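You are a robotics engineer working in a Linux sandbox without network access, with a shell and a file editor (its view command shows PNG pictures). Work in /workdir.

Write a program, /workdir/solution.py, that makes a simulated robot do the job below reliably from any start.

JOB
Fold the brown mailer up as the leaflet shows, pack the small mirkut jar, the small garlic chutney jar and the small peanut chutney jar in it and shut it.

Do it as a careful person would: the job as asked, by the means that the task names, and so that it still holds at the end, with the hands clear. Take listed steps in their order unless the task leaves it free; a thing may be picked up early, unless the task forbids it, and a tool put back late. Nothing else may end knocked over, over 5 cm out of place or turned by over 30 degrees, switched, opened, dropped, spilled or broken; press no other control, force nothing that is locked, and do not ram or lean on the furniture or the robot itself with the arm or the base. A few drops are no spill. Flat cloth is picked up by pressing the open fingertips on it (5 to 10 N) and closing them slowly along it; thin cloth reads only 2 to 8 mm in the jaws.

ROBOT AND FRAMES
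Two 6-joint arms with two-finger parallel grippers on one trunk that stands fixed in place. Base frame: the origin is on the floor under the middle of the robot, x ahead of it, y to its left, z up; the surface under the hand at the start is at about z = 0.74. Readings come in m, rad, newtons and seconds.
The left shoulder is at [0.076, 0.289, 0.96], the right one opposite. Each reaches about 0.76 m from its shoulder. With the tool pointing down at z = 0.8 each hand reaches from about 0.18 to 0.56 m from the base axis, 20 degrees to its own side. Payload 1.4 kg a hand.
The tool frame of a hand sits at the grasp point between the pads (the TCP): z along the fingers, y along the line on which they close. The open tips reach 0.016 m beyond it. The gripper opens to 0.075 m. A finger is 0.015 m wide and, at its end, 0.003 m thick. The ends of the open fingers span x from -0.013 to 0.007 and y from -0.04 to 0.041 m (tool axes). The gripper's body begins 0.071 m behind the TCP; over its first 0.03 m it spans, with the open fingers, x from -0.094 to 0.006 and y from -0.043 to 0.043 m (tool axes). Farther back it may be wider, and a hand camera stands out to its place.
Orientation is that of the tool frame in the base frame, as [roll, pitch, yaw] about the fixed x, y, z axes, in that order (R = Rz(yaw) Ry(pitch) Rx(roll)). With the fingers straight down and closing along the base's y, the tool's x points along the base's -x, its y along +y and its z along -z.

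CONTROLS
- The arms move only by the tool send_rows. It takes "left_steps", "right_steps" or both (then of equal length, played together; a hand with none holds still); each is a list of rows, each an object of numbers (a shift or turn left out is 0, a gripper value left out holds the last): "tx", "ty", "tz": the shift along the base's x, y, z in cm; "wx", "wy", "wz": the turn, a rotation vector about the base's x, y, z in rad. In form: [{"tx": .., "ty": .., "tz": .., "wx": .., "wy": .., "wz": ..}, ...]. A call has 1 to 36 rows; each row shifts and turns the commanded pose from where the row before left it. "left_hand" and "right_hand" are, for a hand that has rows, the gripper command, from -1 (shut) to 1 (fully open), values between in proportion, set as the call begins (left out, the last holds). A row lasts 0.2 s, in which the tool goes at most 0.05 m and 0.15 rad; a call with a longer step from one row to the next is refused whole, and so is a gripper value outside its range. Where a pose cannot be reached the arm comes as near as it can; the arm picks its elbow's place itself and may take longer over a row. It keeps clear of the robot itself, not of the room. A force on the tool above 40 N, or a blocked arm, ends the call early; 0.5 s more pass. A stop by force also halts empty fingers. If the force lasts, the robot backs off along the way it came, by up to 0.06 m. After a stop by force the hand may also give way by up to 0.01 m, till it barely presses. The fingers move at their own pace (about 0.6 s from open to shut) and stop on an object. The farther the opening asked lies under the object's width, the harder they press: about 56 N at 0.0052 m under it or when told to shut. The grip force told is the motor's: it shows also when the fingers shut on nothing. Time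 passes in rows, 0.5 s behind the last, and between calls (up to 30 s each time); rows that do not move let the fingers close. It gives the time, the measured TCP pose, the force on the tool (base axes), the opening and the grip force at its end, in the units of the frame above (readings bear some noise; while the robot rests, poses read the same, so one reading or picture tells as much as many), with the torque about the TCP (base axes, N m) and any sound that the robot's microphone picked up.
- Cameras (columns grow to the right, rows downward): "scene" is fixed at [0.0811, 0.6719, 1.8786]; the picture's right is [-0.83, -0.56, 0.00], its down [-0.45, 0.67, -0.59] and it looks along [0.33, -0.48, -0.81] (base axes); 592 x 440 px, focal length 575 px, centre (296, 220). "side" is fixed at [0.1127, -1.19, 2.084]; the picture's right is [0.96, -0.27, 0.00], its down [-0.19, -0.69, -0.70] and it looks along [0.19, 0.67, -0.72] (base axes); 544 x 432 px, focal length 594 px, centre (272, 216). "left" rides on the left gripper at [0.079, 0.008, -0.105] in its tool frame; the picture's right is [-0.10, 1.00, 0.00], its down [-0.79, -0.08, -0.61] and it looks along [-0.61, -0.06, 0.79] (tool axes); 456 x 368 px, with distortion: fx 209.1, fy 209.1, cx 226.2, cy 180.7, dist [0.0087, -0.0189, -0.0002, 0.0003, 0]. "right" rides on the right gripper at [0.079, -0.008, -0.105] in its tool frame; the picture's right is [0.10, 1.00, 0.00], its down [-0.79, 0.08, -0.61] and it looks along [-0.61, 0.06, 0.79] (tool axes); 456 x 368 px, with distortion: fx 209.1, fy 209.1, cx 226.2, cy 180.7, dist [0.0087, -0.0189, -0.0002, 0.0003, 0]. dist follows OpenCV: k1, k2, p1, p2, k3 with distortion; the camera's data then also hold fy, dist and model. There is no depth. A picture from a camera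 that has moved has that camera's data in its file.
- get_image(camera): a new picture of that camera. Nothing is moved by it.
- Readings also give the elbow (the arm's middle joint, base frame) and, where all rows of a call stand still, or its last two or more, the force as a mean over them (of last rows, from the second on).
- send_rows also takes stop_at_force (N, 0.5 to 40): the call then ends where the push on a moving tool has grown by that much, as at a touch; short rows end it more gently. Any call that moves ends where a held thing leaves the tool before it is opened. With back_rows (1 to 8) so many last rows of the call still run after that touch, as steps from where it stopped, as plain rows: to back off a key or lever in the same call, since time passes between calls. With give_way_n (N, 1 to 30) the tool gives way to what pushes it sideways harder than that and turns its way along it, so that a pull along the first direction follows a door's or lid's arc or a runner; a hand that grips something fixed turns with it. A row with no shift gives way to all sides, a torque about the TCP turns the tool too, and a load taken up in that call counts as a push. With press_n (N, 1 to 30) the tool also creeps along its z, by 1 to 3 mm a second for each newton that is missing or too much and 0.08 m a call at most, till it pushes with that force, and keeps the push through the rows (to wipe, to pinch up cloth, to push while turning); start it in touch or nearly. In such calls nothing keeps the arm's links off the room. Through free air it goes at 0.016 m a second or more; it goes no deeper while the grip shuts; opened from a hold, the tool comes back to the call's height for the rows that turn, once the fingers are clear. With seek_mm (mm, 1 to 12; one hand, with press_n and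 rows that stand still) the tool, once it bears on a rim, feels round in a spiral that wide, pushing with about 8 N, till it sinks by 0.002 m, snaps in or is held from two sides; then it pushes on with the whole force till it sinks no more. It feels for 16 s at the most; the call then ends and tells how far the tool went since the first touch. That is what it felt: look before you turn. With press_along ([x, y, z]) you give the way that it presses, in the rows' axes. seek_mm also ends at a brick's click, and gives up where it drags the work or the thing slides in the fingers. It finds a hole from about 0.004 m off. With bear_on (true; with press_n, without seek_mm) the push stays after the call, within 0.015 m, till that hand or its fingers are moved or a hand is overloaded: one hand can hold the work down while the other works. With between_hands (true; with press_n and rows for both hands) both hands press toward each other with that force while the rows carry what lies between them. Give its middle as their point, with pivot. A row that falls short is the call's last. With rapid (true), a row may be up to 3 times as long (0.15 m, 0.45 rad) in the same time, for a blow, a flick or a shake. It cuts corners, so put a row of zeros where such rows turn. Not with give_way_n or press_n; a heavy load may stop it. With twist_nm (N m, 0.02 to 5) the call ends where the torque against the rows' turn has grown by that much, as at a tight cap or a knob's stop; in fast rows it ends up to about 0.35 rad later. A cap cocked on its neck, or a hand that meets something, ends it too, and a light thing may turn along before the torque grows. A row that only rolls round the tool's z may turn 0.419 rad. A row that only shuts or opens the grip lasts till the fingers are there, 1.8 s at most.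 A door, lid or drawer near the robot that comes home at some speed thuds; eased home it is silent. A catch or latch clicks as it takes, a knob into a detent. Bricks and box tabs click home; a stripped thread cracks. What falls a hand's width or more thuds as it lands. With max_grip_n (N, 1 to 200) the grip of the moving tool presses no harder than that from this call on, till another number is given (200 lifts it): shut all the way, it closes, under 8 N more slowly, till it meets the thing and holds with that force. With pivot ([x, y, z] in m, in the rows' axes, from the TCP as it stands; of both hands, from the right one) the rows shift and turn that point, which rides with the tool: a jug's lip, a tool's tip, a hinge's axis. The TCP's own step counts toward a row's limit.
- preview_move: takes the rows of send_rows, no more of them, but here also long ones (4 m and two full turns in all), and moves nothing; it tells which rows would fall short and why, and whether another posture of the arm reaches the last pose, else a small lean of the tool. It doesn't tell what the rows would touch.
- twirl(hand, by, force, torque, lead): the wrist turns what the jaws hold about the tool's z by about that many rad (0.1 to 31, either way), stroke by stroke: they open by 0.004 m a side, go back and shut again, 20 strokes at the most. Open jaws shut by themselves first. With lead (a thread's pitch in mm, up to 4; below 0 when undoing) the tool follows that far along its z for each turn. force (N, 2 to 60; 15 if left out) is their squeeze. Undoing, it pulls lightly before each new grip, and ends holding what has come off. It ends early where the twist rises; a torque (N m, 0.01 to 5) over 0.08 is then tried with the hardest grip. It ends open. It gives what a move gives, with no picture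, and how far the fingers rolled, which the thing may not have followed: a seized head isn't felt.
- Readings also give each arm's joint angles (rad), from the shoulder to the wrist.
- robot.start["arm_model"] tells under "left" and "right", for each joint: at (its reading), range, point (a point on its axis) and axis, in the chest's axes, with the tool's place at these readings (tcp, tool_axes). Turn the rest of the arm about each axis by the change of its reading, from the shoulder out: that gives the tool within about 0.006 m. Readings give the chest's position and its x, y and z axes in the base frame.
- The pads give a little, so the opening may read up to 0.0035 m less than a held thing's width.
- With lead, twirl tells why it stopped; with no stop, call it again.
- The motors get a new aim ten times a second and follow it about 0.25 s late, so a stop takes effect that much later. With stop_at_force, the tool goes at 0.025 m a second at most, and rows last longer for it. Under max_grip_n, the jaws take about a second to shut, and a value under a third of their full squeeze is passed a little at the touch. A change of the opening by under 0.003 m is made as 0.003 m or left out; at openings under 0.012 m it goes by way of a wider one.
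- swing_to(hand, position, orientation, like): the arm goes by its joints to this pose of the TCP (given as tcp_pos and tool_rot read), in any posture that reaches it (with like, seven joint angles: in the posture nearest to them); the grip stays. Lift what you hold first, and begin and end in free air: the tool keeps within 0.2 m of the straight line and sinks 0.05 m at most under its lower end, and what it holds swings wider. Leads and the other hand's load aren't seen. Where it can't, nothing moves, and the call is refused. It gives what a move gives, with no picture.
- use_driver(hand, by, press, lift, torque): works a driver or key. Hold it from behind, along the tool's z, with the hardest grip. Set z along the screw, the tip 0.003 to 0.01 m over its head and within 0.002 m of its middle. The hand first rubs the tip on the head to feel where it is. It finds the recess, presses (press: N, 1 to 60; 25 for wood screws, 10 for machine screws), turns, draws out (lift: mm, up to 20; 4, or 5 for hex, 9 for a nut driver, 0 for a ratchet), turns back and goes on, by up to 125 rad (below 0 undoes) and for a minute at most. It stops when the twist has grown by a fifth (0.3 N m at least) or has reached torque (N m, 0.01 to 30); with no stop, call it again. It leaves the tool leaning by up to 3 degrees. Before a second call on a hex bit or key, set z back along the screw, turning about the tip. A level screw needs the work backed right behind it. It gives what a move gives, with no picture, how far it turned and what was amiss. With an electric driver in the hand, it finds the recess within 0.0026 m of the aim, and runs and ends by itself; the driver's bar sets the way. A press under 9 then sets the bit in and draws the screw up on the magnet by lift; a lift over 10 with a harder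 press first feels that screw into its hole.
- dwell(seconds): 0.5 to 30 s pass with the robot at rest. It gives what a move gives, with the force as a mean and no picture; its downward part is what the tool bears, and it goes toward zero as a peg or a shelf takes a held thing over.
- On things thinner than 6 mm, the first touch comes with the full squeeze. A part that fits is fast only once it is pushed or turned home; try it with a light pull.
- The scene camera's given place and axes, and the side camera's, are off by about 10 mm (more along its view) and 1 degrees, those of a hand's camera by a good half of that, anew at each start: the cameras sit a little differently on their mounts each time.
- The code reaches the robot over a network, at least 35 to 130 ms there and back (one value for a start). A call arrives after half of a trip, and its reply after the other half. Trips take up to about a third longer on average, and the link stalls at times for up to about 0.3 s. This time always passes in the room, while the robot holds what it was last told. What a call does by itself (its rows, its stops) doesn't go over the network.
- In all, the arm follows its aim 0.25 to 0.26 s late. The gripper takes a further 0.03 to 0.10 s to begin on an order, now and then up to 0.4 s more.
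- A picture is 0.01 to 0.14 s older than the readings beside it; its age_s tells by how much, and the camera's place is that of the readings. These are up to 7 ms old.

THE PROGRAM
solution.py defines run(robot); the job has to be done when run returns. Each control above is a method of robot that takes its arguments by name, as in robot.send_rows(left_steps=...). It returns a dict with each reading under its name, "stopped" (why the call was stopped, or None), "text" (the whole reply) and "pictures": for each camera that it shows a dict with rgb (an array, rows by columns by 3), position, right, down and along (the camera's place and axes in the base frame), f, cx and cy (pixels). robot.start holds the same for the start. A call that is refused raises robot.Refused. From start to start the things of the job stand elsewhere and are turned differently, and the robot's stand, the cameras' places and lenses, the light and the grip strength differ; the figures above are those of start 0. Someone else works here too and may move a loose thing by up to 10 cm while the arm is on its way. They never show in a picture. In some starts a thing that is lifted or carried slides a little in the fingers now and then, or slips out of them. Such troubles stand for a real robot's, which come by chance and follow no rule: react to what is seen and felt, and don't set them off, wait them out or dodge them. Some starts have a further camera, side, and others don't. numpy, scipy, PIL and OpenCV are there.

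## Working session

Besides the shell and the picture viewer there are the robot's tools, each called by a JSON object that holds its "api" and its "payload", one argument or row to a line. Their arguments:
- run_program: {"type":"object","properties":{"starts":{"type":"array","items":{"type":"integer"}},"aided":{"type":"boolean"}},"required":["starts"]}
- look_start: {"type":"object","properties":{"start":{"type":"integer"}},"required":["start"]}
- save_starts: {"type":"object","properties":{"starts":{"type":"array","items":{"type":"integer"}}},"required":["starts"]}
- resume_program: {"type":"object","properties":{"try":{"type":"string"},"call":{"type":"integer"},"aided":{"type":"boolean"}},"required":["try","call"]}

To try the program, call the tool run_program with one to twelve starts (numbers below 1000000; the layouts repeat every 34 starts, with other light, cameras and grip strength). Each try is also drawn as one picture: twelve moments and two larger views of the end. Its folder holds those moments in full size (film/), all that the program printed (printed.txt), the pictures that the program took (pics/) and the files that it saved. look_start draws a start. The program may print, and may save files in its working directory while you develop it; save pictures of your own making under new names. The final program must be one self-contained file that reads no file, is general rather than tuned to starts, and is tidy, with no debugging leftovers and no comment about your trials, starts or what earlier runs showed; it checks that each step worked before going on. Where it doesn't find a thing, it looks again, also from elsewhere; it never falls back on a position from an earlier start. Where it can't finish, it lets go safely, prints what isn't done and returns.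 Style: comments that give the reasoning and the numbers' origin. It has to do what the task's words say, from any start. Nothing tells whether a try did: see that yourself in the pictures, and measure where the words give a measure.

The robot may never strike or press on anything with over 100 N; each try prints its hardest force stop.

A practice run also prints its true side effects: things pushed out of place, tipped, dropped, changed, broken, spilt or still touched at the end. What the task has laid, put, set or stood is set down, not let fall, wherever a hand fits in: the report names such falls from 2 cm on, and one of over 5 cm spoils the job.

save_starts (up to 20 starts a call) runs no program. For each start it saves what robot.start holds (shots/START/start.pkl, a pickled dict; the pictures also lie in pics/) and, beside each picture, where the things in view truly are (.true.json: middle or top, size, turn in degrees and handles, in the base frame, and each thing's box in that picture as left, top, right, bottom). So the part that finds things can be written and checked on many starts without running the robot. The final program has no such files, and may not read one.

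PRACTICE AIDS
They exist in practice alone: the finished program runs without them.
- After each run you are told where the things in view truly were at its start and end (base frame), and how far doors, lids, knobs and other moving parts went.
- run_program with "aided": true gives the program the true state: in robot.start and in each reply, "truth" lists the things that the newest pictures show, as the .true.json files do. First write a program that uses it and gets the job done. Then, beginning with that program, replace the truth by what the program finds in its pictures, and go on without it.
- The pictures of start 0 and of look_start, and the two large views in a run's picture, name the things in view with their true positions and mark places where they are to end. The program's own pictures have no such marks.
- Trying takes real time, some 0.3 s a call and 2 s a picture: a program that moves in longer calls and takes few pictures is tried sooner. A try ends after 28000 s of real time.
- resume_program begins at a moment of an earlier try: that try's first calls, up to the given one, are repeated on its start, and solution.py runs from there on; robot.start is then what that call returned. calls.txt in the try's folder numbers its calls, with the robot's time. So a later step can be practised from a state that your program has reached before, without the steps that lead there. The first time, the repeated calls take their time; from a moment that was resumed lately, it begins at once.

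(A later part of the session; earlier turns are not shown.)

```bash
cd /workdir; grep -E "LOCATE|STOP|BLOCKED|extra|MISS|CLOSE|DECK|LOW|err|cal|gauge|jars|FAILED" runs/071_start32/printed.txt | grep -v "==" | cut -c1-150;  sed -n '/== right_side/,/LOCATE/p' runs/071_start32/printed.txt | cut -c1-150; echo; sed -n '/== right_side/,/LOCATE/p' runs/071_start15/printed.txt | cut -c1-150; head -c 900 runs/071_start13/printed.txt
```

```text
cal [(6, 2.3), (6, 2.1)]
gauge [-2.5 -2.9  0.   0.   0.  -0.6]
   tray [ 414.  -165.3] 76 err [3.  0.9 0.4]
   tray [ 414.  -162.3] 76 err [3.  3.9 0.4]
   tray [ 534.  -242.3] 56 err [ 4.7 -0.6 -0.3]
   mailer [409.  217.1] -26 err [ 1.5 -2.  -0.4]
   mailer [389.5 122. ] 4 err [ 1.9 -1.3  0.7]
cal [(6, 2.2), (6, 2.4)]
gauge [-3.3 -4.1  0.   0.   0.  -0.3]
[169] LOCATE : (391,126,1) y4 t0 
[208] LOCATE raise front: (417,125,13) y3 t12 F=48 B~20
[237] LOCATE set front: (417,124,13) y3 t13 F=86 B~20 rfe=-11 lfe=-11
[282] LOCATE raise back: (405,126,1) y7 t0 F=82 B~87 rfe=-11 lfe=-11 rbe~-11 lbe=-11 L=3
[316] LOCATE right back ear: (405,126,0) y7 t0 F=82 B~73 rfe=-11 lfe=-11 rbe=84 lbe~-11 L~2
[347] LOCATE right front ear: (405,124,1) y7 t0 F=87 B~73 rfe=82 lfe=-11 rbe=84 lbe~-11 L~2
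[383] LOCATE left back ear: (406,124,0) y7 t0 F=87 B~74 rfe=82 lfe=-11 rbe=84 lbe=84
[416] LOCATE left front ear: (404,126,1) y7 t0 F=87 B~74 rfe=82 lfe=82 rbe=84 lbe=83
[435] LOCATE nudge back: (400,127,1) y8 t0 F=87 B~88 rfe=82 lfe=82 rbe=84 lbe=83 L=3
   mailer [396.7 124.3] 7 err [ 0.   1.5 -0.5]
   mailer [420.  123.5] 3 err [0.3 5.8 0.5]
[456] LOCATE recentre: (423,122,1) y3 t0 F=86 B~86 rfe=82 lfe=82 rbe=84 lbe=83 L=3
   extra {'stopped in row 4 (right hand)': 'the arm was blocked; the commanded pose is now the measured one'}
   STOP stopped in row 4 (right hand): the arm was blocked; the commanded pose is now the measured one
BLOCKED a hand was stopped: stopped in row 4 (right hand): the arm was blocked; the commanded pose is now the measured one
[508] LOCATE right side: (384,136,0) y1 t0 F~85 B~85 rfe=84 lfe=82 rbe=84 lbe=83 rO=52 rT=50 rI=52 L=2
   mailer [381.7 131.4] 1 err [ 1.  -0.5  0.5]
   mailer [420. 115.] 7 err [ 1.3 -1.7  1.3]
   mailer [421.5 117. ] 7 err [2.8 0.3 1.8]
   mailer [419.  119.5] 6 err [ 0.3 -0.2  1.3]
[551] LOCATE recentre: (422,124,0) y5 t0 F=86 B~82 rfe=84 lfe=82 rbe=84 lbe=83 rO=45 rT=50 rI=52 L~2
FAILED Unfinished('right side') (1639, 'ensure')
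== right_side call 253
[471] a14: (423,122,0) y3 t0 F=86 B=86 rfe=82 lfe=82 rbe=84 lbe=83 rT=25 rI=26 L~3
[474] swept: (423,122,0) y3 t0 F=84 B=85 rfe=88 lfe=82 rbe~84 lbe=83 rO=82 rT=20 rI=20 L=3
    r tip[ -3.5 -57.3 130.8] lag[-1.4  4.3 -5.7][-0.  1.  0.] E[ 0.7  1.8 -2.1] g50.8
[477] free: (423,122,0) y3 t0 F=84 B=85 rfe~88 lfe=82 rbe~84 lbe=83 rO~82 rT=9 rI=10 L=3
[481] down: (423,122,0) y3 t0 F=84 B=84 rfe=90 lfe=82 rbe=90 lbe=83 rO=88 rT=92 rI=33 L~3
    r tip[ 30.8 -75.4  46.1] lag[ -8.5  -4.6 -17.2][-2.  2.  0.] E[ 0.8  0.6 -3.5] g51.0
[482] 34: (423,122,0) y3 t0 F=85 B=85 rfe=91 lfe=82 rbe=91 lbe=83 rO=90 rT=93 rI=46 L~3
    r tip[ 33.4 -84.7  45.2] lag[-3.4 -4.3 -7.2][-0.  1. -0.] E[ 0.3 -0.1 -1.3] g34.1
[484] closed: (423,122,0) y3 t0 F=85 B=85 rfe=91 lfe=82 rbe=91 lbe=83 rO=90 rT=87 rI=76 L~3
    r tip[ 32.8 -90.9  44.2] lag[-2.8  1.9 -6.2][-0.  1.  1.] E[ 0.6  0.7 -1.7] g16.8
[486] palm: (424,122,0) y3 t0 F=85 B=85 rfe=90 lfe=82 rbe=90 lbe=83 rO=90 rT=83 rI=82 L~3
    r tip[ 33.  -93.2  40.7] lag[-26.2 -22.9 -57.3][-5.  7.  1.] E[  3.6   1.  -11.9] g15.9
[488] squeezed: (424,122,0) y3 t0 F=85 B=85 rfe=90 lfe=82 rbe=90 lbe=83 rO=90 rT=83 rI=83 L~3
    r tip[ 32.8 -92.8  40.8] lag[-26.1 -23.3 -57.4][-5.  7.  0.] E[  3.7   1.  -11.9] g16.1
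[490] press 20: (424,122,0) y3 t0 F=85 B=85 rfe=90 lfe=82 rbe=90 lbe=83 rO=90 rT=83 rI=83 L~3
    r tip[ 30.9 -94.   33.3] lag[-66.1 -57.4 -94.9][-10.  17.   1.] E[ -1.5  -2.2 -13.2] g16.6
[492] loose: (424,122,0) y3 t0 F=85 B=85 rfe=90 lfe=82 rbe=90 lbe=83 rO=90 rT=82 rI=84 L~3
    r tip[ 31.2 -94.1  33.5] lag[-66.3 -57.4 -95.1][-10.  17.   1.] E[ -1.7  -2.2 -13.2] g16.6
[494] squeezed: (424,122,0) y3 t0 F=85 B=85 rfe=90 lfe=82 rbe=90 lbe=83 rO=90 rT=82 rI=84 L~3
    r tip[ 31.4 -94.   33.6] lag[-66.5 -57.5 -95.2][-10.  17.   1.] E[ -1.7  -2.2 -13.1] g16.6
[495] press 26: (424,122,0) y3 t0 F=85 B=85 rfe=90 lfe=82 rbe=90 lbe=83 rO=90 rT=82 rI=84 L~3
    r tip[ 28.2 -96.8  26. ] lag[ -85.7  -73.5 -106.2][-13.  21.   1.] E[ -5.2  -4.1 -12. ] g16.9
[497] loose: (424,122,0) y3 t0 F=85 B=85 rfe=90 lfe=82 rbe=90 lbe=83 rO=90 rT=82 rI=85 L~3
    r tip[ 28.3 -96.9  25.7] lag[ -85.8  -73.5 -105.9][-13.  21.   1.] E[ -5.4  -4.1 -11.8] g16.9
[499] squeezed: (424,122,0) y3 t0 F=85 B=85 rfe=90 lfe=82 rbe=90 lbe=83 rO=90 rT=81 rI=86 L~3
    r tip[ 28.4 -97.   25.7] lag[ -85.9  -73.3 -105.9][-13.  21.   1.] E[ -5.4  -4.1 -11.8] g16.5
   extra {'stopped in row 4 (right hand)': 'the arm was blocked; the commanded pose is now the measured one'}
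   STOP stopped in row 4 (right hand): the arm was blocked; the commanded pose is now the measured one
BLOCKED a hand was stopped: stopped in row 4 (right hand): the arm was blocked; the commanded pose is now the measured one
[508] LOCATE right side: (384,136,0) y1 t0 F~85 B~85 rfe=84 lfe=82 rbe=84 lbe=83 rO=52 rT=50 rI=52 L=2

== right_side call 341
[572] a14: (424,118,0) y3 t0 F=87 B=84 rfe=82 lfe=83 rbe=82 lbe=85 rO=3 rT=22 rI=23
[576] swept: (424,118,0) y3 t0 F=85 B=83 rfe=88 lfe=83 rbe~82 lbe=85 rO=82 rT=19 rI=21
    r tip[ -3.4 -58.2 130.7] lag[-1.5  5.2 -5.6][0. 0. 0.] E[ 0.7  2.  -2.2] g51.0
[578] free: (424,118,0) y3 t0 F=85 B=83 rfe~88 lfe=83 rbe~82 lbe=85 rO=38 rT=9 rI=11
[582] down: (424,118,0) y3 t0 F=84 B=82 rfe=90 lfe=83 rbe=90 lbe=85 rO=90 rT=72 rI=51
    r tip[ 32.1 -74.2  47.3] lag[ -9.9  -5.7 -18.4][-2.  3.  1.] E[ 0.6  0.5 -3.4] g51.0
[584] 34: (424,118,0) y3 t0 F=84 B=83 rfe=90 lfe=83 rbe=90 lbe=85 rO=90 rT=76 rI=68
    r tip[ 33.1 -83.8  43.1] lag[-3.1 -5.2 -5.1][-1.  1.  0.] E[-0.1 -0.4 -0.6] g32.4
[586] closed: (424,118,0) y3 t0 F=84 B=83 rfe=92 lfe=83 rbe=92 lbe=85 rO=91 rT=71 rI=101
    r tip[ 32.7 -92.1  42.1] lag[-2.7  3.1 -4.1][-0.  1.  1.] E[ 0.2  0.7 -1.1] g12.7
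   extra {'stopped in row 3 (right hand)': 'the held thing left the tool; the commanded pose is now the measured one'}
   STOP stopped in row 3 (right hand): the held thing left the tool; the commanded pose is now the measured one
[590] palm: (425,118,0) y3 t0 F=84 B=83 rfe=90 lfe=83 rbe=90 lbe=85 rO=90 rT=69 rI=109
    r tip[ 28.6 -94.6  18.3] lag[-22.  -21.6 -34.6][-5.  5.  0.] E[ 0.2 -0.6 -5.6] g10.9
[593] squeezed: (425,118,0) y3 t0 F=84 B=83 rfe=91 lfe=83 rbe=91 lbe=85 rO=90 rT=69 rI=110
    r tip[ 29.2 -95.5  18. ] lag[-22.6 -20.7 -34.3][-5.  5.  0.] E[ 0.1 -0.6 -5.4] g10.0
[594] press 20: (425,118,0) y3 t0 F=84 B=83 rfe=91 lfe=83 rbe=91 lbe=85 rO=90 rT=69 rI=110
    r tip[ 26.4 -96.2  14.1] lag[-61.8 -55.5 -75.2][-11.  13.   1.] E[-3.6 -3.1 -8.7] g10.0
[596] loose: (425,118,0) y3 t0 F=84 B=83 rfe=90 lfe=83 rbe=90 lbe=85 rO=90 rT=70 rI=109
    r tip[ 26.6 -94.9  13.8] lag[-62.  -56.8 -74.8][-11.  13.   1.] E[-3.8 -3.3 -8.3] g14.1
[598] squeezed: (425,118,0) y3 t0 F=84 B=83 rfe=91 lfe=83 rbe=91 lbe=85 rO=90 rT=69 rI=110
    r tip[ 26.3 -96.5  14.1] lag[-61.7 -55.2 -75.1][-11.  13.   1.] E[-3.6 -3.1 -8.6] g9.7
[600] press 26: (425,118,0) y3 t0 F=84 B=83 rfe=91 lfe=83 rbe=91 lbe=85 rO=90 rT=69 rI=110
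    r tip[ 23.2 -98.2  10.4] lag[-81.  -72.6 -89.9][-14.  17.   1.] E[-6.2 -4.7 -8.8] g9.7
[602] loose: (425,118,0) y3 t0 F=84 B=83 rfe=90 lfe=83 rbe=90 lbe=85 rO=90 rT=70 rI=110
    r tip[ 23.6 -96.6  10.1] lag[-81.4 -74.1 -89.6][-14.  17.   1.] E[-6.5 -5.  -8.3] g14.5
[604] squeezed: (425,118,0) y3 t0 F=84 B=83 rfe=90 lfe=83 rbe=90 lbe=85 rO=90 rT=74 rI=107
    r tip[ 23.2 -98.9   9.7] lag[-81.  -71.8 -89.1][-14.  17.   1.] E[-6.3 -4.6 -8.6] g8.5
[605] press 32: (425,118,0) y3 t0 F=84 B=83 rfe=90 lfe=83 rbe=90 lbe=85 rO=90 rT=74 rI=106
    r tip[  21.1 -100.2    4.2] lag[-102.   -90.1  -99.3][-17.  21.   1.] E[-10.2  -6.8  -6.8] g8.5
   extra {'heard': 'click, click'}
[607] loose: (425,118,0) y3 t0 F=86 B=84 rfe=90 lfe=83 rbe=89 lbe=85 rO=90 rT=86 rI=93
    r tip[ 21.1 -98.8   2.8] lag[-102.   -91.6  -97.9][-17.  21.   1.] E[-10.5  -7.1  -6.2] g13.3
[616] LOCATE right side: (425,118,0) y3 t0 F~88 B~88 rfe=90 lfe=83 rbe=90 lbe=85 rO=90 rT=88 rI=92
   extra {'right hand out of reach, approached as far as the arm can': "row 10 (row 10: the arm would meet the robot's body; short by 0.004 m and 0.07 rad)"}
FAILED Blocked('a hand was stopped: out of reach') (799, 'play')
```

```bash
cd /workdir; sed -n '/== left_side/,/LOCATE/p' runs/071_start15/printed.txt | sed 's/.*] \([a-z0-9 ]*\):.* lO/\1 lO/' | cut -c1-110 | tail -n +6; grep -n "call" runs/071_start32/printed.txt | grep == | tail -3; sed -n '/== raise_front/,/== set_front/p' runs/071_start15/printed.txt | grep -v "drag\|tip" | cut -c1-120 | head -20;  sed -n '/gauge/,/== raise_front/p' runs/071_start15/printed.txt | grep -A1 -E "down|held|mailer|tray" | grep -v "^--" | cut -c1-120 | sed -n 1,14p
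```

```text
down lO=90 lT=99 lI=34
    l tip[17.4 74.8 32.4] lag[ 3.5  4.2 -2.2][4. 2. 1.] E[ 2.1  0.4 -2.5] g52.2
34 lO=90 lT=99 lI=50
    l tip[19.  84.9 31.7] lag[11.   4.1  6.3][ 3. -0.  1.] E[ 1.5  0.9 -0. ] g34.3
closed lO=89 lT=90 lI=74
    l tip[18.7 89.5 31.4] lag[11.3 -0.5  6.6][ 3. -0.  1.] E[ 1.7  0.1 -0.4] g19.9
   extra {'stopped in row 6 (left hand)': 'the held thing left the tool; the commanded pose is now the measure
   STOP stopped in row 6 (left hand): the held thing left the tool; the commanded pose is now the measured one
   extra {'stopped in row 1 (left hand)': 'the held thing left the tool; the commanded pose is now the measure
   STOP stopped in row 1 (left hand): the held thing left the tool; the commanded pose is now the measured one
palm lO=90 lT=73 lI=107
    l tip[29.2 99.7 23.3] lag[-27.4   4.7 -30.2][ 1.  7. -0.] E[ 1.6 -0.6 -7.8] g8.5
squeezed lO=90 lT=76 lI=104
    l tip[29.1 99.4 22.9] lag[-27.3   5.  -29.9][ 1.  7. -0.] E[ 1.5 -0.5 -7.6] g9.2
   extra {'heard': 'click, click'}
press 20 lO=90 lT=80 lI=100
    l tip[27.  99.  16.2] lag[-74.3  20.7 -54.8][ 4. 16. -0.] E[-6.9  1.  -3.6] g9.3
loose lO=90 lT=91 lI=89
    l tip[27.2 97.7 14.9] lag[-74.5  22.  -53.6][ 4. 16. -0.] E[-7.3  1.3 -3. ] g14.3
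[665] LOCATE left side: (429,121,0) y1 t0 F~89 B~89 rfe=90 lfe=90 rbe~90 lbe~90 rO=90 rT=87 rI=92 lO=90 lT=92 
86:== left_front_ear call 207
89:== nudge_back call 223
105:== right_side call 253
== raise_front call 152
[239] lifted: (438,128,45) y8 t51 F=5 B=51 rO=2 lO=2
[246] front gripped: (427,127,33) y8 t35 F=62 B=34 rO=2 lO=2
[256] LOCATE raise front: (438,125,20) y5 t19 F=46 B~19
   mailer [478.5  96.4] 4 err [ 45.  -25.5  -0.2]
[263] slid: (438,125,20) y5 t19 F=46 B=19
   mailer [464.  122.9] 4 err [32.5  2.  -0.4]
[268] slid: (438,125,19) y5 t19 F=46 B=19
   mailer [464.  105.9] 3 err [ 32.5 -15.   -0.9]
[276] down: (434,124,1) y5 t0 F=36 B=19
[279] held: (434,124,7) y5 t6 F=36 B=19
   mailer [426. 109.] -1 err [18.6 -7.2 -0.2]
[287] slid: (413,119,17) y0 t17 F=36 B=17
   mailer [427.  83.] 1 err [ 19.6 -33.2   1.8]
[291] slid: (413,119,17) y0 t17 F=36 B=17
   mailer [427.5  84. ] 1 err [ 20.1 -32.2   2.2]
[299] down: (410,119,0) y0 t0 F=34 B=17
[301] held: (410,119,6) y0 t5 F=36 B=17
   mailer [425.5  67.5] -2 err [ 22.1 -46.8  -0.2]
[309] slid: (408,117,17) y-1 t17 F=36 B=17
   tray [ 578.7 -156.7] 104 err [4.6 5.4 0.8]
   tray [ 577.7 -172.7] 104 err [  3.6 -10.6   0.8]
[79] down: (464,346,0) y17 t0 
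    r tip[ -88.5 -516.4    7.7] lag[-1.8 -0.3 -1.4][0. 1. 0.] E[ 0.1  0.1 -1.3] g25.6
[81] held: (464,346,0) y17 t0 
    r tip[ -90.7 -516.     5.4] lag[ 0.4 -0.7  0.8][-0. -0.  0.] E[ 0.2 -0.  -0.8] g2.2
   tray [ 518.7 -261.7] 47 err [-11.1 -11.9   0.5]
[94] slid: (464,346,0) y17 t0 
   mailer [462.1 340.3] 16 err [-0.  -1.   0.2]
[107] down: (464,346,0) y17 t0 
    l tip[  0.2 -98.    4.7] lag[-0.   0.  -0.4][-1. -0. -0.] E[-0.1  0.2 -6.2] g57.9
[109] held: (466,345,1) y17 t0 
    l tip[ -0.6 -96.5   4.2] lag[-0.8  0.1  0. ][-0.  0. -0.] E[-0.2  0.2 -5.9] g74.8
   mailer [411.5 137. ] 10 err [ 1.3 -3.   0.6]
```

```bash
cd /workdir; ls; wc -l src/*.py; cat tools/mk.sh
```

```text
__pycache__
cache
pics
runs
shots
solution.py
src
start0
tools
v
  105 src/a_base.py
   77 src/b_mailer.py
  313 src/c_view.py
  338 src/d_arm.py
  274 src/e_setup.py
  428 src/f_fold.py
  158 src/g_job.py
 1693 total
#!/bin/bash
cd /workdir; cat src/*.py tools/dbg.py - > solution.py; python3 -m py_compile solution.py
```

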